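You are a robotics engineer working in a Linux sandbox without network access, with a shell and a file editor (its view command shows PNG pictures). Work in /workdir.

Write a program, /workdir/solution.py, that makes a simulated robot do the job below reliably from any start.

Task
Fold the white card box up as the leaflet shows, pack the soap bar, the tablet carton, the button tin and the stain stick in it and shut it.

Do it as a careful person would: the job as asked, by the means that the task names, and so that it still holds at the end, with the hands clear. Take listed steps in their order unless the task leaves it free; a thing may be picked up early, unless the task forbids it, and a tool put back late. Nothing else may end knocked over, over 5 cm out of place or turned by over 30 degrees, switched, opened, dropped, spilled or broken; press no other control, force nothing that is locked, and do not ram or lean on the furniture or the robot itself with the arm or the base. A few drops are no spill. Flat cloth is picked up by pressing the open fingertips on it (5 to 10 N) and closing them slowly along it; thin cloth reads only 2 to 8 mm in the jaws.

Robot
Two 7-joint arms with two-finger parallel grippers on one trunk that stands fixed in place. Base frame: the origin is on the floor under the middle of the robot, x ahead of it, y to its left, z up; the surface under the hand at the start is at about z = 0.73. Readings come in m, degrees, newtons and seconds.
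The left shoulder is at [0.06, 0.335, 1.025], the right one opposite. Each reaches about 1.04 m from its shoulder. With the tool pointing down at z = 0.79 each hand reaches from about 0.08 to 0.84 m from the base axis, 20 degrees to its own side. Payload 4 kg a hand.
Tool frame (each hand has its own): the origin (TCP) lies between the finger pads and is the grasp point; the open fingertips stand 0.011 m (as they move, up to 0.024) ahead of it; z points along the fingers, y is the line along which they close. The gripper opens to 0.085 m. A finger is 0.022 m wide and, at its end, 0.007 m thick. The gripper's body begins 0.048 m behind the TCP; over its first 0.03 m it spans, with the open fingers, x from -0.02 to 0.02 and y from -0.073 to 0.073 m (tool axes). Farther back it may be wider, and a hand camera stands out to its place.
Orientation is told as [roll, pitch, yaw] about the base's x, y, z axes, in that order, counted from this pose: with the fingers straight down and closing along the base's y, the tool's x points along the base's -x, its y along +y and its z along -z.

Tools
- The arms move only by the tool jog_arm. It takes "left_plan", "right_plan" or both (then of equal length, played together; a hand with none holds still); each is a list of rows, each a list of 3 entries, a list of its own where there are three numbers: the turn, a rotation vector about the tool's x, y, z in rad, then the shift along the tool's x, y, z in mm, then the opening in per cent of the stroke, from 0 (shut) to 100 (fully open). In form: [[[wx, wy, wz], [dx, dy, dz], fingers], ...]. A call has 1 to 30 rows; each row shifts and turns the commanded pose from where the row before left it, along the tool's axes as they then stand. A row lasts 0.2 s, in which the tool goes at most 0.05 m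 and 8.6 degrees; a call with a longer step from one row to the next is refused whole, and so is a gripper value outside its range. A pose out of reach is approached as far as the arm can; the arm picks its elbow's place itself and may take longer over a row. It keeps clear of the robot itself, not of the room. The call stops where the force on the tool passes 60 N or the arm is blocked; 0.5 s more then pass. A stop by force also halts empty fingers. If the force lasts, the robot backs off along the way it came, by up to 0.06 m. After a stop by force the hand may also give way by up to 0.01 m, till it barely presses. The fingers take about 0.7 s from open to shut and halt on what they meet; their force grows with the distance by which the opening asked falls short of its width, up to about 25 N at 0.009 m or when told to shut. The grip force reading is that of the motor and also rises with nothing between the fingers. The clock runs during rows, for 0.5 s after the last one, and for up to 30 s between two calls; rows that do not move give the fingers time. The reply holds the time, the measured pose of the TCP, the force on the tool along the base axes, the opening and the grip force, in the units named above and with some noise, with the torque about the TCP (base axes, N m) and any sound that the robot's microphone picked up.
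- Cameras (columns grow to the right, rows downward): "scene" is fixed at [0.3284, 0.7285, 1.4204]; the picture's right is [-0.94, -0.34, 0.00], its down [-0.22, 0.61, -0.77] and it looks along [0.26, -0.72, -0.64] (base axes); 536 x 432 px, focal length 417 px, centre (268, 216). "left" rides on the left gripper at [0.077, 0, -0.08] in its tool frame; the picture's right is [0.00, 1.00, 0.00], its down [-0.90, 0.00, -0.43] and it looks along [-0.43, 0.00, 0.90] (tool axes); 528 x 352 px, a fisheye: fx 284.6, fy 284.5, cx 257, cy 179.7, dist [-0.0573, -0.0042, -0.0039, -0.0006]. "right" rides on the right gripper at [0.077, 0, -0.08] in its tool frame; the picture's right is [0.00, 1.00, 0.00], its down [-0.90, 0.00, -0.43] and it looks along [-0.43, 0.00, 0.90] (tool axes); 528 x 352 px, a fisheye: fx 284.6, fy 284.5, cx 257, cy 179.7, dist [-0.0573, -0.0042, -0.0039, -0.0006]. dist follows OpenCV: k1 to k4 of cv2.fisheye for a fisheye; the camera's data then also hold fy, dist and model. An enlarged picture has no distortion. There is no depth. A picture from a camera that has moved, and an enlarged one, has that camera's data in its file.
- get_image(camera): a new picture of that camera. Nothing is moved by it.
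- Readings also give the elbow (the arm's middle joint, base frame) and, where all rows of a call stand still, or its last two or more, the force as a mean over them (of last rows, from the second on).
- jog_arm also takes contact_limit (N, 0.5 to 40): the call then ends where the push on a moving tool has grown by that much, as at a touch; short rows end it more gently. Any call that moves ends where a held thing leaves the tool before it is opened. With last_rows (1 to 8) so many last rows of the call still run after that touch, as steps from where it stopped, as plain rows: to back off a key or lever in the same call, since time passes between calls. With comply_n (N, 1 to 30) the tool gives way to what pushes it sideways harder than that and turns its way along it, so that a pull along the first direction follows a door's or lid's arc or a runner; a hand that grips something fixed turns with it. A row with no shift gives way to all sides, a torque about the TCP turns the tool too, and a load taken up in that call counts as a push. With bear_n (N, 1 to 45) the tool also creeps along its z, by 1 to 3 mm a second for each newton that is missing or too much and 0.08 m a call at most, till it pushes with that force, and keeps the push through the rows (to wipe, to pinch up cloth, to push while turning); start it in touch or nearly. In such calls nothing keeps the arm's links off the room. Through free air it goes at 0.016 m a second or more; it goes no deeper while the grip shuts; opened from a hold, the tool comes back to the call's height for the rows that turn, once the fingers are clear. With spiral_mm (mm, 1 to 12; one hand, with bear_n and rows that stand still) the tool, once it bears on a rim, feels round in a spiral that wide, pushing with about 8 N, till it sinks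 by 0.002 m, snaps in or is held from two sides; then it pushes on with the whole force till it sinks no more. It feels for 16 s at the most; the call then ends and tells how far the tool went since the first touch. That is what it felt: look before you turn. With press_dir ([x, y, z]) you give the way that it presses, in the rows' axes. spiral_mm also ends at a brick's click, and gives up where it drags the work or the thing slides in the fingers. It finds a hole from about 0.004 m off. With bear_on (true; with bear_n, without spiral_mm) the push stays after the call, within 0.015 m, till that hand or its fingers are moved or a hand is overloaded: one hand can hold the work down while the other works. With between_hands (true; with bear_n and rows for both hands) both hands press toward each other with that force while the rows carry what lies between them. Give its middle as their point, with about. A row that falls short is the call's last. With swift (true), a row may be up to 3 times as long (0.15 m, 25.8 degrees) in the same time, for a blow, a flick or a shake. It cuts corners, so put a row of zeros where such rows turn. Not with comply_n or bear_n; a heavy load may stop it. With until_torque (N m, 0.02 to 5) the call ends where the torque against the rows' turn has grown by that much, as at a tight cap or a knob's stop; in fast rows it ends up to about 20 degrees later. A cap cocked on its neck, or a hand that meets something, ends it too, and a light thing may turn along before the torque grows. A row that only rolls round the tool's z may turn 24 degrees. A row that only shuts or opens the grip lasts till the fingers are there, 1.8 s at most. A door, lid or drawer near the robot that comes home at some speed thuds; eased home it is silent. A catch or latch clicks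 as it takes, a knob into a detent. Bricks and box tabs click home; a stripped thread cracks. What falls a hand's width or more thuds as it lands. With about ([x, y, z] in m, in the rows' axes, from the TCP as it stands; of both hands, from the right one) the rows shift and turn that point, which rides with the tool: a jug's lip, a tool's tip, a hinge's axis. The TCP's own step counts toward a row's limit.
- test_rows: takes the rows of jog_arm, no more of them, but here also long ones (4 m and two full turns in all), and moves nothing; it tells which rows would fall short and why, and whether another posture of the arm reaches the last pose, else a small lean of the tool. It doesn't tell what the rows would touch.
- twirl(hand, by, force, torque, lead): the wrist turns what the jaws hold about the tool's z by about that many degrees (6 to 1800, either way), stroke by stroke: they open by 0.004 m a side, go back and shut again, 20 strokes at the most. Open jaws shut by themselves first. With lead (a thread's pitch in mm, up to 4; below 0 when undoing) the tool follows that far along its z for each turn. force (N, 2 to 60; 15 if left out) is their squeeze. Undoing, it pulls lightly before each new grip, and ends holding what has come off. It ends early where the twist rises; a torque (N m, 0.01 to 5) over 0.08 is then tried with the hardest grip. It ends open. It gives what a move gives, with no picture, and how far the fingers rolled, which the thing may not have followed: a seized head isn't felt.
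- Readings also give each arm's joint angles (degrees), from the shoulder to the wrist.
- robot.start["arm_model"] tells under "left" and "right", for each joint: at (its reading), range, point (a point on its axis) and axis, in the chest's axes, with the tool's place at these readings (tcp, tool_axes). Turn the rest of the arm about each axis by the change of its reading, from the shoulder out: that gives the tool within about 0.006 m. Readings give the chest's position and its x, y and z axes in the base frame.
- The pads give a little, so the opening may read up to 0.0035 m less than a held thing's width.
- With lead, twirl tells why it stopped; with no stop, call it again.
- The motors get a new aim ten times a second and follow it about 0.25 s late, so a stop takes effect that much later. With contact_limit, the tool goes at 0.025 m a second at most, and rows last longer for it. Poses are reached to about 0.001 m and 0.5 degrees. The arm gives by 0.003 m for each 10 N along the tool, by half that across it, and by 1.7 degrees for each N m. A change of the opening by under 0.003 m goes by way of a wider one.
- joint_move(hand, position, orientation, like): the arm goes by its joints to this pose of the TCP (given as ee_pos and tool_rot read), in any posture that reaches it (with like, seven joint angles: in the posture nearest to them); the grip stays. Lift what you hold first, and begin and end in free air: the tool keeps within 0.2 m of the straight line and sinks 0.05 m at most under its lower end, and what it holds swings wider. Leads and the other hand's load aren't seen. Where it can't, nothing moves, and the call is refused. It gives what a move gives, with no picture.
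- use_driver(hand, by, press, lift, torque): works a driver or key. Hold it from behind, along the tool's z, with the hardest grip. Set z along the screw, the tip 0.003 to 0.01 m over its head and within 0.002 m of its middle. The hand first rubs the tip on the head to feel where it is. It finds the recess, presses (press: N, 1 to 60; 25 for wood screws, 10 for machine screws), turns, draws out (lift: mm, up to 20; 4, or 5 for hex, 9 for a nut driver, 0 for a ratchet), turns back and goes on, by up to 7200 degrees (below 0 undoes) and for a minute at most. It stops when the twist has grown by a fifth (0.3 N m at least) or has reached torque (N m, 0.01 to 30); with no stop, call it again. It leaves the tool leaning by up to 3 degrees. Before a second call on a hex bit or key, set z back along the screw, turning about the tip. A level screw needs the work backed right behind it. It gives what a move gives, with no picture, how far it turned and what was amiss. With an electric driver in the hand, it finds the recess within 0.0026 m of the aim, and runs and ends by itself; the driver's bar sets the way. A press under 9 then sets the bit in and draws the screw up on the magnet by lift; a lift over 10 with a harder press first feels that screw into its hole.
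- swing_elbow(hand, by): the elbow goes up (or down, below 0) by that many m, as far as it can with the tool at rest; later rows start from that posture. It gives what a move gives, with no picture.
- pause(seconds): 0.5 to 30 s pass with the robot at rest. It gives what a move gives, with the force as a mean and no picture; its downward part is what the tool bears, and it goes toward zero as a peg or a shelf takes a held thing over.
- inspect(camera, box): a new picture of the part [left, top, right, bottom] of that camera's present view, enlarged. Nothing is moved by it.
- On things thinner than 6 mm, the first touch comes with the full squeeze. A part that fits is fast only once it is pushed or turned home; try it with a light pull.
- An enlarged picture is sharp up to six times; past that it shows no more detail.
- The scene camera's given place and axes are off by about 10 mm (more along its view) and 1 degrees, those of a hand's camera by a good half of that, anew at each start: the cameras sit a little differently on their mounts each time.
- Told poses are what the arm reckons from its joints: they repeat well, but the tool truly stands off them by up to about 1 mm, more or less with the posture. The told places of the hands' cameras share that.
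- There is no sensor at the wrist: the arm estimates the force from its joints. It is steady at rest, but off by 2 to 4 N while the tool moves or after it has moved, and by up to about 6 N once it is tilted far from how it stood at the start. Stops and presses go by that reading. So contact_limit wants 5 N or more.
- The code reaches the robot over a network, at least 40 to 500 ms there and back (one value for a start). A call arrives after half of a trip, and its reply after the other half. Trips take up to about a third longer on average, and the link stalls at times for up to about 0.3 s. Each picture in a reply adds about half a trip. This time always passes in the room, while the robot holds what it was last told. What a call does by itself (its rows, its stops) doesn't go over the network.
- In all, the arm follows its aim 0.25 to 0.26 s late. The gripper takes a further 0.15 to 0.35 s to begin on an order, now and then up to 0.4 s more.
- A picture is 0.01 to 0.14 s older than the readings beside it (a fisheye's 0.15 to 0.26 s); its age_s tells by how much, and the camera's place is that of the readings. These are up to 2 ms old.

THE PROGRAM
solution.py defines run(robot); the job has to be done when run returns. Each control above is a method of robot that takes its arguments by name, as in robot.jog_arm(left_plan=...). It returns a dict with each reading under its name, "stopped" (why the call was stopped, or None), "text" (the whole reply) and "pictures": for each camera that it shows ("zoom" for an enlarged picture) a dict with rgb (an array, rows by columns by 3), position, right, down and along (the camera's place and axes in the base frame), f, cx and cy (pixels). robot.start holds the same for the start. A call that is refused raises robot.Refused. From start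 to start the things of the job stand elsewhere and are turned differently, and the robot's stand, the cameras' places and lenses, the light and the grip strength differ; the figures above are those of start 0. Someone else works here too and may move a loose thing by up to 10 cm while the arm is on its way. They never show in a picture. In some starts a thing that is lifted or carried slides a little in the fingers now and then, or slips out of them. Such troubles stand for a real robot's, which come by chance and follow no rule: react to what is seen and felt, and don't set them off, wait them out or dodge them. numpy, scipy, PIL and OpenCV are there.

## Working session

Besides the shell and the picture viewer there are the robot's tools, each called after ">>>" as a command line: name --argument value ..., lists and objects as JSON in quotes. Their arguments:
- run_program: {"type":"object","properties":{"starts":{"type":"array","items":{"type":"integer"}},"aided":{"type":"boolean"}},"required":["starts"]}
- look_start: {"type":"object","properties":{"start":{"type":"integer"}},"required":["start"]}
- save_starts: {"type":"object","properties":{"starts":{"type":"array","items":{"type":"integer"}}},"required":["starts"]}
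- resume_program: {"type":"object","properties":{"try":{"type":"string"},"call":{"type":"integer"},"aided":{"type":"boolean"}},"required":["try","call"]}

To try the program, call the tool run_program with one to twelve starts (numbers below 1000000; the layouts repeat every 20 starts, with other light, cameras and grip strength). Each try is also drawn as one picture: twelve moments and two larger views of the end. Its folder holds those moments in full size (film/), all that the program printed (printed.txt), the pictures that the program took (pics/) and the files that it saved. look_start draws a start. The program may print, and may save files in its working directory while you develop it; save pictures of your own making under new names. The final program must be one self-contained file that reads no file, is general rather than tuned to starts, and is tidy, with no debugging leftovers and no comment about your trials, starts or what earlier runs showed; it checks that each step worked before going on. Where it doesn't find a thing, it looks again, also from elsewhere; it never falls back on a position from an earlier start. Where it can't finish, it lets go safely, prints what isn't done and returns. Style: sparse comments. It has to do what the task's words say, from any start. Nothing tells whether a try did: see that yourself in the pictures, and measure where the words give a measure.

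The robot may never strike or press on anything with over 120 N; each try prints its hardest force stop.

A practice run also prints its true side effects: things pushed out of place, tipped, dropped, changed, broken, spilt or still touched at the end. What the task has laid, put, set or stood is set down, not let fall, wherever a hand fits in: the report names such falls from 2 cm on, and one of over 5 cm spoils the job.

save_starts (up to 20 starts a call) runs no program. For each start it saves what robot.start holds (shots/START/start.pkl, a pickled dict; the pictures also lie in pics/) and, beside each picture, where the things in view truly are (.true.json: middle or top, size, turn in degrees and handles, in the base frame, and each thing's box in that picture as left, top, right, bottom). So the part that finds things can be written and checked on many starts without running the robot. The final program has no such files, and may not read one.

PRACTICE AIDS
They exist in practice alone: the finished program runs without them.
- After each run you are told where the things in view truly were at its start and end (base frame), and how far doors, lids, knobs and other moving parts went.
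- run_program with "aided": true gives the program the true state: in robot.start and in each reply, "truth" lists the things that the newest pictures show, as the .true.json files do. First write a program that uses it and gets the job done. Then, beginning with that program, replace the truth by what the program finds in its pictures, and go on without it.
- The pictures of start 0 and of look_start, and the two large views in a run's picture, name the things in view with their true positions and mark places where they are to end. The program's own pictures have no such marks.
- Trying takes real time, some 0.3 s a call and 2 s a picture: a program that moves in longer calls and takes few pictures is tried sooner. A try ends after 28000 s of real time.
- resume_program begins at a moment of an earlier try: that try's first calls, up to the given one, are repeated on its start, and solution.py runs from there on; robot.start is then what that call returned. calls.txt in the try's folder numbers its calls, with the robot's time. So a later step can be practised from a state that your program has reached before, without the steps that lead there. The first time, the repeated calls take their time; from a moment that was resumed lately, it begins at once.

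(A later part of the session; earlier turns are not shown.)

```bash
cd /workdir && wc -l dev/main.py && sed -n 1,520p dev/main.py
```

```text
1124 dev/main.py
"""Fold the card box up, pack the four things in it and shut it.

Lengths are in mm and angles in degrees. The box frame has its origin on the board under the
middle of the base panel: X points away from the robot, Y to the front wall and Z up.
A hand's pose is [x, y, z, yaw, lean along x, lean along y, opening in %] in the base frame.
"""
from collections import namedtuple
from copy import copy

import cv2
import numpy as np
from scipy.ndimage import map_coordinates
from scipy.optimize import least_squares
from scipy.spatial.transform import Rotation

LEFT, RIGHT = 1, -1
FAR, NEAR = 1, -1
FRONT, BACK = 1, -1
HAND = {LEFT: 'left', RIGHT: 'right'}

STROKE = 0.85
WRIST = 309
CAMERA = (77, 0, -104)
TABLE = 730
BOARD = (165, 440, 12)
OVERHANG = 10
LID_SLOPE = 54

Item = namedtuple('Item', 'name size hues vivid end place')
ITEMS = [
    Item('soap bar', (68, 44, 20), (60, 175), 9, FRONT, (35, 31)),
    Item('tablet carton', (70, 46, 20), (197, 260), 6, FRONT, (-35, 28)),
    Item('button tin', (56, 40, 18), (-22, 24), 7, BACK, (-35, -44)),
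    Item('stain stick', (72, 26, 20), (37, 75), 3, BACK, (22, -43)),
]


class Hitch(Exception):
    """A step went wrong and may be tried again."""


class GiveUp(Exception):
    """A step can't be done."""


# ---------------------------------------------------------------- geometry

def sin(angle):
    return np.sin(np.radians(angle))


def cos(angle):
    return np.cos(np.radians(angle))


def vec(*values):
    return np.array(values, float)


def turn(*rotation):
    return Rotation.from_rotvec(np.radians(rotation)).as_matrix()


def wrap(angle, period=360):
    return (angle + period / 2) % period - period / 2


class Frame:
    def __init__(self, origin, yaw):
        self.origin, self.yaw, self.axes = vec(*origin), yaw, turn(0, 0, yaw)

    def out(self, points):
        return np.asarray(points, float) @ self.axes.T + self.origin

    def into(self, points):
        return (points - self.origin) @ self.axes

    def moved(self, x, y, yaw):
        return Frame(self.out((x, y, 0)), self.yaw + yaw)


# ---------------------------------------------------------------- the blank

Panel = namedtuple('Panel', 'parent hinge outward outline')


def side(s):
    return ('far' if s == FAR else 'near') + ' side'


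def wing(s):
    return ('far' if s == FAR else 'near') + ' wing'


def ear(s, e):
    return side(s) + (' front ear' if e == FRONT else ' back ear')


def oblong(x0, x1, y0, y1):
    return [(x0, y0), (x1, y0), (x1, y1), (x0, y1)]


def blank():
    rows = [
        ('base', None, (0, 0), (0, 0), oblong(-96.5, 96.5, -86.5, 86.5)),
        ('front wall', 'base', (0, 86.5), (0, 1), oblong(-98, 98, 86.5, 139.5)),
        ('wall top', 'front wall', (0, 139.5), (0, 1), oblong(-95, 95, 139.5, 146.5)),
        ('inner wall', 'wall top', (0, 146.5), (0, 1), [(-94.5, 146.5), (94.5, 146.5), (91.5, 198), (-91.5, 198)]),
        ('back wall', 'base', (0, -86.5), (0, -1), oblong(-96, 96, -139.5, -86.5)),
        ('lid', 'back wall', (0, -139.5), (0, -1), oblong(-92, 92, -302.5, -139.5)),
        ('flap', 'lid', (0, -302.5), (0, -1), [(-88.5, -302.5), (88.5, -302.5), (77, -348.5), (-77, -348.5)]),
    ]
    ear_shape = np.array([(100, 83.5), (148.3, 83.5), (148.3, 123), (138.3, 143.5), (100, 143.5)])
    wing_shape = np.array([(92, -144.5), (108, -151), (118.5, -161), (128, -176), (137.5, -198), (137.5, -280),
                           (92, -297.5)])
    for s in (NEAR, FAR):
        rows.append((side(s), 'base', (s * 96.5, 0), (s, 0), oblong(s * 96.5, s * 150, -83.5, 83.5)))
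        rows.append((wing(s), 'lid', (s * 92, 0), (s, 0), wing_shape * (s, 1)))
        rows += [(ear(s, e), side(s), (0, e * 83.5), (0, e), ear_shape * (s, e)) for e in (FRONT, BACK)]
    return {name: Panel(parent, vec(*hinge, 0), vec(*outward, 0), cv2.convexHull(np.float32(outline))[:, 0])
            for name, parent, hinge, outward, outline in rows}


def trace(outline, spacing=4):
    """Points along an outline, and its direction at each."""
    corners = np.c_[outline, np.zeros(len(outline))]
    points, tangents = [], []
    for a, b in zip(corners, np.roll(corners, -1, 0)):
        length = np.linalg.norm(b - a)
        for share in np.arange(3, length - 2, spacing) / length:
            points.append(a + (b - a) * share)
            tangents.append((b - a) / length)
    return np.array(points), np.array(tangents)


def border(name):
    """A panel's traced outline, and for each point the panel that is hinged on there."""
    points, tangents = trace(PANELS[name].outline)
    neighbours = np.full(len(points), None)
    for other, panel in PANELS.items():
        if panel.parent and name in (other, panel.parent):
            on_hinge = abs((points - panel.hinge) @ panel.outward) < 0.5
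            neighbours[on_hinge] = panel.parent if other == name else other
    return points, tangents, neighbours


PANELS = blank()
BORDERS = {name: border(name) for name in PANELS}
EARS = [(FAR, BACK), (FAR, FRONT), (NEAR, BACK), (NEAR, FRONT)]
LID_PARTS = ['back wall', 'lid', 'flap', wing(NEAR), wing(FAR)]
FRONT_PARTS = {'front wall': 90, 'wall top': 90, 'inner wall': 90}


def placed_panels(angles):
    places = {'base': (np.eye(3), vec(0, 0, 1.5))}
    for name, panel in list(PANELS.items())[1:]:
        axes, origin = places[panel.parent]
        fold = turn(*np.cross(panel.outward, (0, 0, 1)) * angles[name])
        places[name] = (axes @ fold, origin + axes @ (panel.hinge - fold @ panel.hinge))
    return places


def card_edges(angles, eye, names):
    """The edges of these panels that show against the wood or as a brown cut, with the card on their left."""
    places = placed_panels(angles)
    facing = {name: np.sign((eye - origin) @ axes[:, 2]) for name, (axes, origin) in places.items()}
    points, tangents, cuts = [], [], []
    for name in names:
        local, along, neighbours = BORDERS[name]
        shown = np.array([facing.get(other) != facing[name] for other in neighbours])
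        axes, origin = places[name]
        outward, free = np.cross(along[shown], (0, 0, 1)) @ axes.T, np.equal(neighbours[shown], None)
        points.append((local[shown] + (0, 0, 1.5 * facing[name])) @ axes.T + origin + 1.5 * outward * ~free[:, None])
        tangents.append(along[shown] @ axes.T * facing[name])
        sight = eye - points[-1]
        cuts.append(free & ((outward * sight).sum(1) > 0.5 * np.linalg.norm(sight, axis=1)))
    points, tangents, cuts = map(np.concatenate, (points, tangents, cuts))
    clear = np.ones(len(points), bool)
    for name, (axes, origin) in places.items():
        start, end = (points - origin) @ axes, (eye - origin) @ axes
        share = start[:, 2] / (start[:, 2] - end[2] + 1e-9)
        corners = PANELS[name].outline
        hit = (start + (end - start) * share[:, None])[:, None, :2] - corners
        run = np.roll(corners, -1, 0) - corners
        inside = (run[:, 0] * hit[..., 1] > run[:, 1] * hit[..., 0] + 1).all(1)
        clear &= ~(inside & (share < 1) & (~cuts | (share > 0.015)))
    return points[clear], tangents[clear]


def on_lid(x, along, off, back, lid=0, tilt=0):
    """A point `along` the lid from its hinge and `off` it on its inner side."""
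    def way(angle):
        return vec(0, -cos(angle), sin(angle))
    slope = tilt + back + lid
    return (vec(x, 88, 0) + 174.5 * way(tilt) + 1.5 * way(tilt + 90) + 53 * way(tilt + back)
            + along * way(slope) + off * way(slope + 90))


# ---------------------------------------------------------------- seeing

class View:
    """A hand camera's picture. `mount` is the camera's shift and turn from where it is told to sit."""

    def __init__(self, hand, picture, mount):
        self.hand, self.picture, self.mount = hand, picture, mount
        self.rgb = cv2.GaussianBlur(np.float32(picture['rgb']), (0, 0), 0.7)
        # Blue against red: high on the card, low on wood and cut edges, and the same in shadow.
        self.tint = np.log((self.rgb[..., 2] + 15) / (self.rgb[..., 0] + 15))
        self.focal = vec(picture['f'], picture['fy'])
        self.centre = vec(picture['cx'], picture['cy'])

    def place(self):
        axes = np.array([self.picture[key] for key in ('right', 'down', 'along')], float)
        return vec(*self.picture['position']) * 1000 + self.mount[:3] @ axes, turn(*self.mount[3:]) @ axes

    def bend(self, angle):
        return angle * (1 + angle ** 2 * np.polyval(self.picture['dist'][::-1], angle ** 2))

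    def project(self, points):
        eye, axes = self.place()
        local = (points - eye) @ axes.T
        radius = np.hypot(local[..., :1], local[..., 1:2]) + 1e-9
        return self.centre + self.focal * local[..., :2] * self.bend(np.arctan2(radius, local[..., 2:])) / radius

    def rays(self, pixels):
        flat = (pixels - self.centre) / self.focal
        radius = np.linalg.norm(flat, axis=1, keepdims=True) + 1e-9
        angles = np.linspace(0, 1.3, 300)
        angle = np.interp(radius, self.bend(angles), angles)
        return np.c_[flat / radius * np.sin(angle), np.cos(angle)] @ self.place()[1]

    def shows(self, pixels):
        """Which pixels lie in the lens's circle and beside the shut fingers."""
        x, y = np.moveaxis(pixels - self.centre, -1, 0)
        height = self.rgb.shape[0]
        framed = (np.hypot(x, y) < 250) & (abs(pixels[..., 1] - height / 2) < height / 2 - 5)
        return framed & ~((y > 42) & (abs(x) < 32 + 0.9 * (y - 42)))

    def edges(self, frame, points, tangents):
        """Pixels and outward normals of edge points."""
        pixels = self.project(frame.out(points))
        run = self.project(frame.out(points + tangents)) - pixels
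        return pixels, run[:, ::-1] * (-1, 1) / (np.linalg.norm(run, axis=1, keepdims=True) + 1e-9)

    def drops(self, pixels, normals, reach):
        """How steeply the tint falls outward, every half pixel within `reach` of each edge point."""
        steps = np.arange(-reach - 1, reach + 1.1, 0.5)
        at = pixels[:, None] + normals[:, None] * steps[:, None]
        values = map_coordinates(self.tint, [at[..., 1], at[..., 0]], order=1, mode='nearest')
        return values[:, :-4] - values[:, 4:]

    def support(self, frame, edges):
        """Near 1 where the picture shows these edges, near 0 where it doesn't."""
        pixels, normals = self.edges(frame, *edges)
        seen = self.shows(pixels)
        drops = np.maximum(self.drops(pixels[seen], normals[seen], 3), 1e-3)
        near = (drops[:, 4:9] * (0.93, 0.99, 1, 0.99, 0.93)).max(1)
        return (np.tanh(near / 0.05) * (near / drops.max(1)) ** 3).sum() / max(len(near), 12)

    def search(self, frame, edges, span, swing, step):
        """The frame within `span` and `swing` of this one whose edges lie best on the picture."""
        points, tangents = (part[::len(edges[0]) // 130 + 1] for part in edges)
        soft = cv2.GaussianBlur(self.tint, (0, 0), step / 3)
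        line = np.arange(-span, span + 1, step)
        shifts = np.stack(np.meshgrid(line, line, [0]), -1).reshape(-1, 3)
        best = (-np.inf, frame)
        for yaw in np.arange(-swing, swing + 0.1, step / 3):
            turned = frame.moved(0, 0, yaw)
            across = self.edges(turned, points, tangents)[1] * step * 0.6
            pixels = self.project(turned.out(points) + shifts[:, None])
            inner, outer = (cv2.remap(soft, np.float32(pixels + sign * across), None, cv2.INTER_LINEAR,
                                      borderMode=cv2.BORDER_REPLICATE) for sign in (-1, 1))
            score = (np.tanh((inner - outer) / 0.2) * self.shows(pixels)).sum(1)
            if score.max() > best[0]:
                best = (score.max(), Frame(turned.origin + shifts[score.argmax()], turned.yaw))
        return best[1]

    def matches(self, frame, edges, reach):
        """Edge points with the nearest edge pixel in the picture and a weighted normal for each."""
        pixels, normals = self.edges(frame, *edges)
        drops = self.drops(pixels, normals, reach)
        offsets = np.linspace(-reach, reach, drops.shape[1])
        peak = (drops * (1 - 0.4 * (offsets / reach) ** 2)).argmax(1)
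        weights = np.maximum(drops, 1e-4) ** 4 * (abs(offsets - offsets[peak, None]) < 1.6)
        found = pixels + normals * (weights @ offsets / weights.sum(1))[:, None]
        strength = drops[np.arange(len(peak)), peak]
        good = self.shows(pixels) & (strength > 0.05) & (abs(offsets[peak]) < reach)
        return edges[0][good], found[good], (normals * np.tanh(strength / 0.15)[:, None])[good]


def align(frame, sights, mounts=(), reaches=(5, 3, 2)):
    """Fit the frame, and the given camera mounts in place, to pairs of a view and its edges."""
    def apply(x):
        for mount, values in zip(mounts, x[3:].reshape(-1, 6)):
            mount[:] = values
        return frame.moved(*x[:3])

    def misfit(x):
        moved = apply(x)
        gaps = [((view.project(moved.out(points)) - found) * normals).sum(1)
                for view, (points, found, normals) in pairs]
        return np.concatenate(gaps + [x / leeway])

    leeway = vec(30, 30, 10, *(2, 2, 2, 0.25, 0.25, 0.25) * len(mounts))
    x = np.concatenate([np.zeros(3), *mounts])
    for reach in reaches:
        pairs = [(view, view.matches(apply(x), edges, reach)) for view, edges in sights]
        x = least_squares(misfit, x, loss='soft_l1', f_scale=0.4, x_scale=leeway, max_nfev=15).x
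    return apply(x)


Found = namedtuple('Found', 'centre yaw size floor score')


def block(size):
    return vec(*[(x, y, z) for x, y in oblong(-0.5, 0.5, -0.5, 0.5) for z in (0, 1)]) * size


def fit_block(view, frame, size, span):
    """Fit the outline of a block that lies about at the frame. Gives its frame and its support."""
    def outline():
        eye = frame.into(view.place()[0])
        rays = block(size) - eye
        return trace(cv2.convexHull(np.float32(eye - rays * eye[2] / rays[:, 2:])[:, :2].copy())[:, 0], 3)

    frame = view.search(frame, outline(), span, 15, 3)
    for reaches in ((4,), (3, 2)):
        frame = align(frame, [(view, outline())], reaches=reaches)
    return frame, view.support(frame, outline())


def item_tints(view, item, white):
    """How much each pixel has the item's colour, and how much it is washed out by glare."""
    rgb = np.float32(view.rgb / white + 0.08)
    hue, saturation, value = cv2.split(cv2.cvtColor(rgb, cv2.COLOR_RGB2HSV))
    depth = np.ptp(item.hues) / 2 - abs(wrap(hue - np.mean(item.hues)))
    colour = np.clip(saturation * np.minimum(value / 0.35, 1) * depth / item.vivid - 0.15, 0, 1)
    return np.float32(colour), np.clip((rgb.min(2) - 0.92) / 0.2, 0, 1)


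def find_item(view, item, white, box, floor_at, expected=None):
    """Where the item lies in the box frame, if the view shows it."""
    colour, glare = item_tints(view, item, white)
    eye = box.into(view.place()[0])
    seeds = [(expected.centre, expected.yaw, 9)] if expected else []
    mask = np.uint8(cv2.GaussianBlur(colour, (0, 0), 2) > 0.4)
    blobs = sorted(cv2.findContours(mask, cv2.RETR_EXTERNAL, cv2.CHAIN_APPROX_NONE)[0], key=len, reverse=True)
    for blob in blobs[:6]:
        rays = view.rays(blob[:, 0]) @ box.axes
        centre, sides, yaw = cv2.minAreaRect(np.float32(eye + rays * (15 - eye[2]) / rays[:, 2:])[:, :2].copy())
        if min(sides) > 12 and 22 < max(sides) < 130:
            seeds += [(vec(*centre), yaw + quarter, 21) for quarter in (0, 90)]
    length, width, height = item.size
    best, tinted = Found(None, 0, None, 0, 0), copy(view)
    for size, doubt in ((item.size, 0), ((length, height, width), 0.1), ((width, height, length), 0.1)):
        for centre, yaw, span in seeds:
            floor = floor_at(centre)
            if floor is None or best.score > 0.85:
                continue
            tinted.tint = 0.5 * (colour if floor > 0 else np.maximum(colour, glare))
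            frame, score = fit_block(tinted, Frame(box.out((*centre, floor)), box.yaw + yaw), size, span)
            if score - doubt > best.score:
                best = Found(box.into(frame.origin)[:2], frame.yaw - box.yaw, size, floor, score - doubt)
    return best if best.score > 0.2 else None


# ---------------------------------------------------------------- moving

def tool_axes(pose):
    return turn(pose[5], -pose[4], 0) @ turn(0, 0, pose[3]) @ np.diag([-1., 1, -1])


def tip_length(opening):
    return 24 - 57.15 + np.sqrt(57.15 ** 2 - (opening * STROKE / 2 - 5) ** 2)


def fingertip(pose):
    return pose[:3] + tool_axes(pose)[:, 2] * tip_length(pose[6])


def arm_span(hand, pose):
    return pose[:3] - WRIST * tool_axes(pose)[:, 2] - (60, 335 * hand, 1025)


def in_reach(hand, pose, margin=12):
    return 250 + margin < np.linalg.norm(arm_span(hand, pose)) < 730 - margin * 0.7


def leant_into_reach(hand, pose, margin=0, free=(1, 1)):
    """The pose, leant about the fingertips as far as the arm needs."""
    pose, tip = pose.copy(), fingertip(pose)
    for _ in range(60):
        if in_reach(hand, pose, margin):
            break
        span = arm_span(hand, pose)
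        way = span[:2] * free
        pose[4:6] += way / np.linalg.norm(way) * np.sign(np.linalg.norm(span) - 500)
        pose[:3] += tip - fingertip(pose)
    return pose


def interpolate(start, way, step, swing):
    rows = []
    for end in way:
        gap = end - start
        count = max(np.linalg.norm(gap[:3]) / step, (abs(gap[3]) * 1.02 + np.linalg.norm(gap[4:6])) / swing)
        count = max(1, int(count + 0.999))
        rows += [start + gap * (i + 1) / count for i in range(count)]
        start = end
    return rows


class Arms:
    """Moves the hands through poses and keeps track of where they were told to be."""

    def __init__(self, robot):
        self.robot, self.reading = robot, robot.start
        self.clicks = self.moves = 0
        self.aim = {}
        for hand in HAND:
            roll = self.reading[HAND[hand] + '_joint angles'][6]
            self.aim[hand] = vec(0, 0, 0, hand * (150 - roll), 0, 0, min(100, self.width(hand) / STROKE))
            self.aim[hand] = self.measured(hand)

    def call(self, control, **arguments):
        reply = getattr(self.robot, control)(**arguments)
        self.clicks += sum(line.count('click') for line in reply['text'].splitlines() if line.startswith('heard'))
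        if 'left_ee_pos' in reply:
            self.reading = reply
        return reply

    def width(self, hand):
        return self.reading[HAND[hand] + '_width'] * 1000

    def measured(self, hand):
        tilt = Rotation.from_euler('xyz', self.reading[HAND[hand] + '_tool_rot'], degrees=True).as_matrix()
        down = -tilt[:, 2]
        lean = down[:2] / (np.hypot(*down[:2]) + 1e-12) * np.degrees(np.arccos(min(1, -down[2])))
        level = turn(-lean[1], lean[0], 0) @ tilt
        yaw = self.aim[hand][3]
        yaw += wrap(np.degrees(np.arctan2(level[1, 0], level[0, 0])) - yaw)
        return vec(*np.multiply(self.reading[HAND[hand] + '_ee_pos'], 1000), yaw, *lean, self.aim[hand][6])

    def play(self, ways, step=45, swing=8.4, **options):
        """Take each hand through its poses. Tells whether a touch ended the move early."""
        rows = {}
        for hand, way in ways.items():
            poses = [leant_into_reach(hand, pose) for pose in interpolate(self.aim[hand], way, step, swing)]
            rows[hand] = interpolate(self.aim[hand], poses, 49, 8.5)
        count = max(map(len, rows.values()))
        self.moves += 1
        for first in range(0, count, 30):
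            plans, aims = {}, dict(self.aim)
            for hand, poses in rows.items():
                plan = plans[HAND[hand] + '_plan'] = []
                for pose in (poses + poses[-1:] * count)[first:min(count, first + 30)]:
                    axes = tool_axes(aims[hand])
                    plan.append([Rotation.from_matrix(axes.T @ tool_axes(pose)).as_rotvec().tolist(),
                                 ((pose - aims[hand])[:3] @ axes).tolist(), float(np.clip(pose[6], 0, 100))])
                    aims[hand] = pose
            reply = self.call('jog_arm', **plans, **options)
            self.aim = aims
            if reply['stopped'] or 'out of reach' in reply['text']:
                for hand in rows:
                    self.aim[hand] = self.measured(hand)
                if reply['stopped'] and 'contact_limit' in options:
                    return True
                raise Hitch(reply['stopped'] or 'a pose is out of reach')
        return False

    def go(self, hand, *way, **options):
        return self.play({hand: way}, **options)

    def grip(self, hand, opening):
        self.go(hand, vec(*self.aim[hand][:6], opening))

    def pause(self, seconds):
        self.call('pause', seconds=seconds)


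# ---------------------------------------------------------------- the job

class Job:
    def __init__(self, robot):
        self.arms = Arms(robot)
        self.box = Frame((500, 90, TABLE + BOARD[2]), 0)
        self.board = None
        self.angles = dict.fromkeys(PANELS, 0)
        self.mounts = {hand: np.zeros(6) for hand in HAND}
        self.white = {}
        self.view = self.viewed_at = None
        self.wings_done = set()
        self.carrying = None

    # ---- poses in the box frame

    def pose(self, point, yaw, lean=(0, 0), opening=0, offset=(0, 0, 0)):
        """The pose that puts the fingertips, or a spot at `offset` from them, at the point."""
        pose = vec(0, 0, 0, yaw + self.box.yaw, *self.box.axes[:2, :2] @ lean, opening)
        pose[:3] = self.box.out(point) - tool_axes(pose) @ (vec(*offset) + (0, 0, tip_length(opening)))
        return pose

    def lean_for(self, hand, point, lean, free=(1, 1)):
        return leant_into_reach(hand, self.pose(point, 0, lean), 12, free)[4:6] @ self.box.axes[:2, :2]

    def shifted(self, hand, shift, opening=None):
        aim = self.arms.aim[hand]
        return vec(*aim[:3] + self.box.axes @ shift, *aim[3:6], aim[6] if opening is None else opening)

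    def tip(self, hand):
        return self.box.into(fingertip(self.arms.measured(hand)))

    def route(self, hand, goal, height=100):
        """A way to the goal that passes over the walls and the open lid."""
        ends = [self.arms.aim[hand], goal]
        tips = self.box.into(np.array([fingertip(pose) for pose in ends]))
        if self.angles['back wall'] > 15 and tips[:, 1].min() < -100 and tips[:, 1].max() > -290:
            height = 240
        lifts = [vec(0, 0, max(0, height - tip[2]), 0, 0, 0, 0) for tip in tips]
        return [pose + lift for pose, lift in zip(ends, lifts) if lift.any()] + [goal]
```

```bash
cd /workdir && sed -n 520,860p dev/main.py
```

```text
        return [pose + lift for pose, lift in zip(ends, lifts) if lift.any()] + [goal]

    def travel(self, hand, goal, height=100, **options):
        self.arms.go(hand, *self.route(hand, goal, height), **options)

    def park(self, hand):
        goal = self.pose((-30, 300 if hand == LEFT else -410, 170), hand * 200)
        if np.linalg.norm((goal - self.arms.aim[hand])[:3]) > 70:
            self.travel(hand, goal)

    def make_room(self, yaw, x=0):
        self.travel(LEFT, self.pose((x, 140, 140), yaw, (0, -12)))

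    def let_go(self, hand, height=65):
        self.arms.grip(hand, 45)
        self.arms.go(hand, self.shifted(hand, (0, 0, height)))

    def pinch(self, hand, above, pose, thickness, what):
        """Come down over a wall with open fingers and shut them on it."""
        self.travel(hand, above, 80)
        self.arms.go(hand, vec(*pose[:2], pose[2] + 2, *pose[3:6], above[6]), pose)
        self.arms.grip(hand, 0)
        if abs(self.arms.width(hand) - thickness) > 2:
            raise Hitch(f'the fingers did not get the {what}')

    # ---- looking

    def photograph(self, hand, spot, height, yaw, clear=True):
        """A view from above the spot, with the other hand out of the way."""
        pose = self.pose((*spot, height), yaw, -12 * vec(cos(yaw), sin(yaw)), 0, CAMERA)
        if clear:
            self.park(-hand)
        self.arms.go(hand, *self.route(hand, pose), pose)
        return self.snapshot(hand)

    def snapshot(self, hand):
        picture = self.arms.call('get_image', camera=HAND[hand])['pictures'][HAND[hand]]
        return View(hand, picture, self.mounts[hand])

    def edges(self, view, names, **changes):
        return card_edges({**self.angles, **changes}, self.box.into(view.place()[0]), names)

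    def locate(self, view, names, span, swing, step):
        edges = self.edges(view, names)
        box = align(view.search(self.box, edges, span, swing, step), [(view, edges)])
        return box if view.support(box, edges) > (0.55 if self.board else 0.35) else None

    def landmarks(self):
        """The panels whose angles are sure enough to place the box by."""
        if self.wings_done or self.angles['back wall']:
            return [side(NEAR), side(FAR), 'wall top', ear(NEAR, BACK), ear(FAR, BACK)]
        return LID_PARTS + ([] if self.angles['front wall'] else ['inner wall'])

    def look(self, clear=True):
        """Find the box anew, unless nothing has moved since the last look."""
        if self.viewed_at == self.arms.moves:
            return self.view
        height = 380 if self.angles['back wall'] else 330
        for x, rise, yaw in ((0, 0, 180), (-40, 60, 120), (0, 60, 240)):
            view = self.photograph(LEFT, (x, -25 if clear else 0), height + rise, yaw, clear)
            for search in ((21, 6, 3), (132, 30, 6)):
                box = self.locate(view, self.landmarks(), *search)
                if box:
                    self.box, self.view, self.viewed_at = box, view, self.arms.moves
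                    return view
        raise GiveUp('the box is not to be seen')

    def measure(self, name, low, high, also=()):
        """The angle of a panel in the last view, or -90 if none is shown."""
        angles = np.arange(low, high + 1, 1.0)
        scores = [self.view.support(self.box, self.edges(self.view, [name, *also], **{name: angle}))
                  for angle in angles]
        if max(scores) < 0.3:
            return -90
        self.angles[name] = angles[np.argmax(np.convolve(scores, (1, 2, 1), 'same'))]
        return self.angles[name]

    def survey(self):
        """Find the blank and the board, feel their height and learn how the cameras sit."""
        for spot in ((0, -60), (-100, -60), (80, -60), (0, 140), (0, -220)):
            box = self.locate(self.photograph(LEFT, spot, 410, 0), PANELS, 160, 30, 8)
            if box:
                break
        else:
            raise GiveUp('the blank is not to be seen')
        self.box = box
        views = [self.photograph(LEFT, (0, -70), 380, 0), self.photograph(LEFT, (0, 0), 290, 90)]
        self.arms.go(LEFT, self.pose((0, 0, 35), 180))
        if not self.arms.go(LEFT, self.pose((0, 0, -25), 180), step=5, contact_limit=10):
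            raise GiveUp('the blank is not to be felt')
        self.box.origin[2] += self.tip(LEFT)[2] - 3
        views += [self.photograph(RIGHT, (0, -170), height, yaw) for height, yaw in ((330, -90), (220, -270))]
        views += [self.photograph(LEFT, (0, y), height, 180) for y, height in ((-120, 230), (-25, 330))]
        self.box = self.locate(views[-1], PANELS, 132, 30, 6) or self.box
        self.calibrate(views)
        self.view, self.viewed_at = views[-1], self.arms.moves

    def calibrate(self, views):
        sights = [(view, self.edges(view, PANELS)) for view in views]
        self.box = align(self.box, sights, mounts=list(self.mounts.values()), reaches=(12, 8, 5, 3, 2))
        if min(view.support(self.box, edges) for view, edges in sights) < 0.5:
            raise Hitch('the views of the blank disagree')
        for view in views:
            pixels = view.project(self.box.out([(x, y, 3) for x in range(-70, 71, 10) for y in range(-290, 61, 10)]))
            columns, rows = np.int32(pixels[view.shows(pixels)]).T
            self.white[view.hand] = np.percentile(view.rgb[rows, columns], 60, axis=0)
        rim = trace(oblong(-BOARD[0], BOARD[0], -BOARD[1], BOARD[1])[::-1], 8)
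        self.board = views[0].search(self.box.moved(0, -70, 0), rim, 120, 12, 6)
        self.board = align(self.board, [(view, rim) for view in views])

    def on_board(self, point):
        return self.board.into(self.box.out(point))

    # ---- trying

    def attempt(self, what, done, act, tries=3):
        for _ in range(tries):
            if done():
                return
            try:
                act()
            except Hitch as trouble:
                print(f'{what}: {trouble}')
                self.withdraw()
        if not done():
            raise GiveUp(f'{what} did not work')

    def withdraw(self):
        """Set down what is carried, let go and lift the hands."""
        for hand in HAND:
            try:
                if self.carrying == hand and self.arms.width(hand) > 12:
                    self.arms.go(hand, self.shifted(hand, (0, 0, -self.tip(hand)[2])), step=5, contact_limit=7)
                if self.arms.width(hand) > 1.5:
                    self.arms.grip(hand, min(100, (self.arms.width(hand) + 16) / STROKE))
                self.arms.go(hand, self.shifted(hand, (0, 0, np.clip(200 - self.tip(hand)[2], 0, 110))), step=15)
            except Hitch as trouble:
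                print(f'letting go: {trouble}')
        self.carrying = None

    # ---- side walls

    def holder(self, hand, x, z):
        return self.pose((x, hand * 48, z), hand * 180, (0, -hand * 15))

    def take_wall(self, hand, s):
        """Pinch a side wall. Gives the grip as arguments for `pose`."""
        lean = self.lean_for(hand, (s * 96.5, hand * 40, 60), (0, -hand * 12), (0, 1))
        grip = ((s * 96.5, hand * 40, 23), hand * 270, lean)
        self.pinch(hand, self.pose((s * 96.5, hand * 40, 90), *grip[1:], 45), self.pose(*grip), 3, side(s))
        return grip

    def slide_box(self, hand, grip, shift):
        """Slide the pinched box across the board and square it to the board."""
        self.box = Frame(self.box.origin + self.board.axes[:, 0] * shift, self.board.yaw)
        self.arms.go(hand, self.pose(*grip), step=12, swing=3)

    def expose(self, s):
        """Shift the blank till a finger can get under the edge of this side."""
        for _ in range(6):
            self.look()
            shift = s * (BOARD[0] + OVERHANG) - self.on_board((s * 150, s * 35, 0))[0]
            if -4 < s * shift < 3:
                return
            if s == FAR:
                self.make_room(180, 40)
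                self.slide_box(RIGHT, self.take_wall(RIGHT, NEAR), shift - 35 * sin(self.box.yaw - self.board.yaw))
                self.let_go(RIGHT)
            else:
                pull = np.clip(1.45 * shift, -60, 60)
                self.arms.go(LEFT, self.holder(LEFT, 0, 40), self.holder(LEFT, 0, 8), self.holder(LEFT, 0, -3))
                self.arms.go(LEFT, self.holder(LEFT, pull, -3), self.holder(LEFT, pull, 10), step=8)
        raise Hitch('the blank does not slide')

    def fold_side(self, s):
        """One hand holds the base down, the other lifts the side by its edge and creases it well over."""
        self.expose(s)
        arms, hand, other = self.arms, s, -s
        lean = self.lean_for(hand, (s * 170, s * 35, 50), (12 if s == NEAR else -6, -10 * s))

        def at(angle, radius, out=0, up=0):
            point = (s * (96.5 + radius * cos(angle) + 1.5 * sin(angle) + out), s * 35,
                     1.5 + radius * sin(angle) - 1.5 * cos(angle) + up)
            return self.pose(point, -180 if s == NEAR else 0, lean, 0, (11, 0, 0))

        self.make_room(*(180, 0) if s == NEAR else (90, 100))
        arms.play({hand: self.route(hand, at(0, 54, 8, 75), 80), other: self.route(other, self.holder(other, 0, 10))})
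        arms.go(other, self.holder(other, 0, -16), step=12)
        arms.go(hand, at(0, 54, 8, 10), at(0, 54, 7, -6), step=30)
        arms.go(hand, *[at(angle, 54, out, -6) for angle, out in ((0, -4), (10, -6), (20, -6), (35, -5))], step=6)
        arms.go(hand, *[at(angle, 38) for angle in (60, 75, 90, 110, 130, 145, 157, 168)], step=14)
        arms.pause(6)
        arms.go(hand, at(140, 40), at(110, 42), at(80, 44, 4), at(80, 50, 4, 45), step=25)

    def side_stands(self, s):
        self.look()
        return self.measure(side(s), 0, 125) > 74

    # ---- ears

    def open_ears(self):
        return [(s, e) for s, e in EARS if self.angles[ear(s, e)] < 68]

    def ears_in(self):
        self.look()
        for s in (NEAR, FAR):
            self.measure(side(s), 70, 110)
        for s, e in EARS:
            self.angles[ear(s, e)] = max(-30, self.measure(ear(s, e), -60, 130))
        return not self.open_ears()

    def fold_ears(self):
        self.make_room(270)
        for index, (s, e) in enumerate(self.open_ears()):
            grip = self.take_wall(-e, s)
            if index == 0:
                offset = self.on_board((0, 0, 0))[0]
                self.slide_box(-e, grip, np.clip(480 - self.box.origin[0], -38 - offset, 20 - offset))
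            self.fold_ear(s, e)
            self.let_go(-e)
            self.arms.go(-e, self.shifted(-e, (0, -e * 60, 0), 0))

    def fold_ear(self, s, e):
        """The hand at that end of the box sweeps the ear in while the other holds its wall."""
        lean = self.lean_for(e, (s * 150, e * 110, 60), (0, -e * 8))
        most, dwell = (156, 5) if e == BACK else (150, 4)

        def at(angle, z=24, gap=0):
            along, normal = vec(-s * sin(angle), e * cos(angle)), vec(-s * cos(angle), -e * sin(angle))
            point = vec(s * 98, e * 83.5) + 40 * along - normal * (1.5 + gap + abs(normal) @ (9, 11))
            return self.pose((*point, z), e * 270, lean)

        self.travel(e, at(-38, 85, 12), 85)
        self.arms.go(e, at(-38, 24, 12), step=30)
        self.arms.go(e, *[at(angle) for angle in (-25, 0, 25, 50, 75, *np.linspace(95, most, 4))], step=16)
        self.arms.pause(dwell)
        self.arms.go(e, at(110), at(72, 24, 8), at(72, 85, 8), step=30)

    # ---- double front wall

    def front_finger(self, y, z, lean, x):
        return self.pose((x, y, z), 180, (0, -lean), 0, (0, 7.5, 0))

    def fold_front(self):
        self.look()
        self.raise_front()
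        self.tuck_inner_wall()
        self.seat_tabs()

    def raise_front(self):
        """Tip the box to get a finger under the front panels, then lift them and lay them over the ears."""
        arms, at = self.arms, self.front_finger

        def under(angle, lean):
            return at(86.5 + 112 * cos(angle) - 22 * sin(lean), 1.5 + 112 * sin(angle) - 22 * cos(lean), lean, -45)

        arms.go(LEFT, at(235, 130, 28, -45))
        self.take_wall(RIGHT, NEAR)
        low = arms.aim[RIGHT]
        tipped = self.shifted(RIGHT, (0, -4, 17)) + (0, 0, 0, 0, 0, 9, 0)
        arms.go(RIGHT, tipped)
        arms.go(LEFT, at(222, 24, 28, -45), at(184, 16, 28, -45), step=30)
        self.angles['front wall'] = 90
        arms.play({LEFT: [under(24, 28), under(30, 26), under(36, 24)],
                   RIGHT: [(tipped + low) / 2, low, low - (0, 0, 3, 0, 0, 0, 0)]})
        arms.go(LEFT, under(50, 20), at(134, 66, 20, -45), at(110, 70, 14, -45), at(92, 74, 10, -45), step=14)
        arms.go(LEFT, at(78, 86, 10, -45), at(60, 87, 12, -35), at(46, 78, 15, -15), step=12)
        arms.go(LEFT, at(40, 67, 18, 10), at(39, 57, 24, 35), at(40, 49, 30, 50), step=12)

    def tuck_inner_wall(self):
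        """The right hand pushes the inner wall down and in while the left backs the front wall."""
        arms, x = self.arms, -32
        lean = self.lean_for(RIGHT, (x, 70, 20), (0, 22))

        def inside(y, z):
            return self.pose((x, y, z), -270, lean, 0, (-9, 0, 0))

        def outside(y):
            return self.front_finger(y, 46, 45, x)

        arms.grip(RIGHT, 45)
        arms.go(RIGHT, self.shifted(RIGHT, (0, -30, 65)), inside(-20, 95))
        arms.go(RIGHT, inside(52, 72), inside(54, 40), step=14)
        arms.go(LEFT, self.front_finger(52, 70, 36, 50), self.front_finger(105, 80, 42, 20), outside(104))
        arms.go(LEFT, outside(88), step=8)
        arms.go(RIGHT, inside(56, 30), inside(62, 21), step=6)
        for y, z, backing in ((70, 19, 87), (80, 25, 83), (87, 28, 80), (92, 30, 77), (96, 31, 74), (101, 32, 70)):
            arms.play({RIGHT: [inside(y, z)], LEFT: [outside(backing)]}, step=3)
            if self.tip(LEFT)[1] - self.tip(RIGHT)[1] < 25:
                break
        arms.play({RIGHT: [inside(60, 22)], LEFT: [outside(92)]}, step=6)
        arms.play({RIGHT: [inside(30, 30), inside(0, 100), self.pose((-60, -130, 140), -225, (0, 20))],
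                   LEFT: [outside(110), self.front_finger(120, 100, 20, 0)]}, step=25)
        self.angles.update(FRONT_PARTS)

    def seat_tabs(self):
        self.look()
        for x, z in ((0, 47), (-50, 44), (50, 44)):
            above = self.pose((x, 81, 72), 180)
            self.travel(LEFT, above, 72)
            self.arms.go(LEFT, self.pose((x, 81, z), 180), self.pose((x, 81, z), 180), above, step=4)
            if self.tabs_home():
                self.angles.update({side(NEAR): 90, side(FAR): 90, ear(NEAR, FRONT): 90, ear(FAR, FRONT): 90})
                return
        raise Hitch('the tabs did not click home')

    def tabs_home(self):
        return self.arms.clicks >= 2

    # ---- back wall, wings and flap

    def front_grip(self, z, opening=0, tilt=0):
        point = (0, 88 - 5 * cos(tilt) + z * sin(tilt), z * cos(tilt) + 5 * sin(tilt))
        return self.pose(point, 180, (0, -tilt), opening)

    def take_front(self):
        self.pinch(LEFT, self.front_grip(85, 50), self.front_grip(20), 9.7, 'front wall')

    def lid_grip(self, along, opening, back, lid=0, tilt=0, flap=0):
        """Fingers on both faces of the lid or, beyond its end, of the flap."""
        point = on_lid(0, 163 + (along - 163) * cos(flap), (along - 163) * sin(flap), back, lid, tilt)
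        lean = (0, 90 - tilt - back - lid - flap)
        return self.pose(point, -180, lean, opening, (0, 0, 24 - tip_length(opening)))

    def behind_lid(self, along, back, lid, lean, off=-1.5):
        return self.pose(on_lid(0, along, off, back, lid), -180, (0, lean), 0, (0, -5, 0))

    def lid_folded(self):
        self.look()
        if len(self.wings_done) < 2:
            return False
        self.measure('back wall', 15, 75, ['lid', wing(NEAR), wing(FAR)])
        return self.measure('flap', 0, 110) > 40

    def fold_lid(self):
        if self.angles['back wall']:
            self.measure('back wall', 0, 75, ['lid', wing(NEAR), wing(FAR)])
        self.take_front()
        self.take_lid()
        if len(self.wings_done) < 2:
            self.let_go(LEFT, 100)
```

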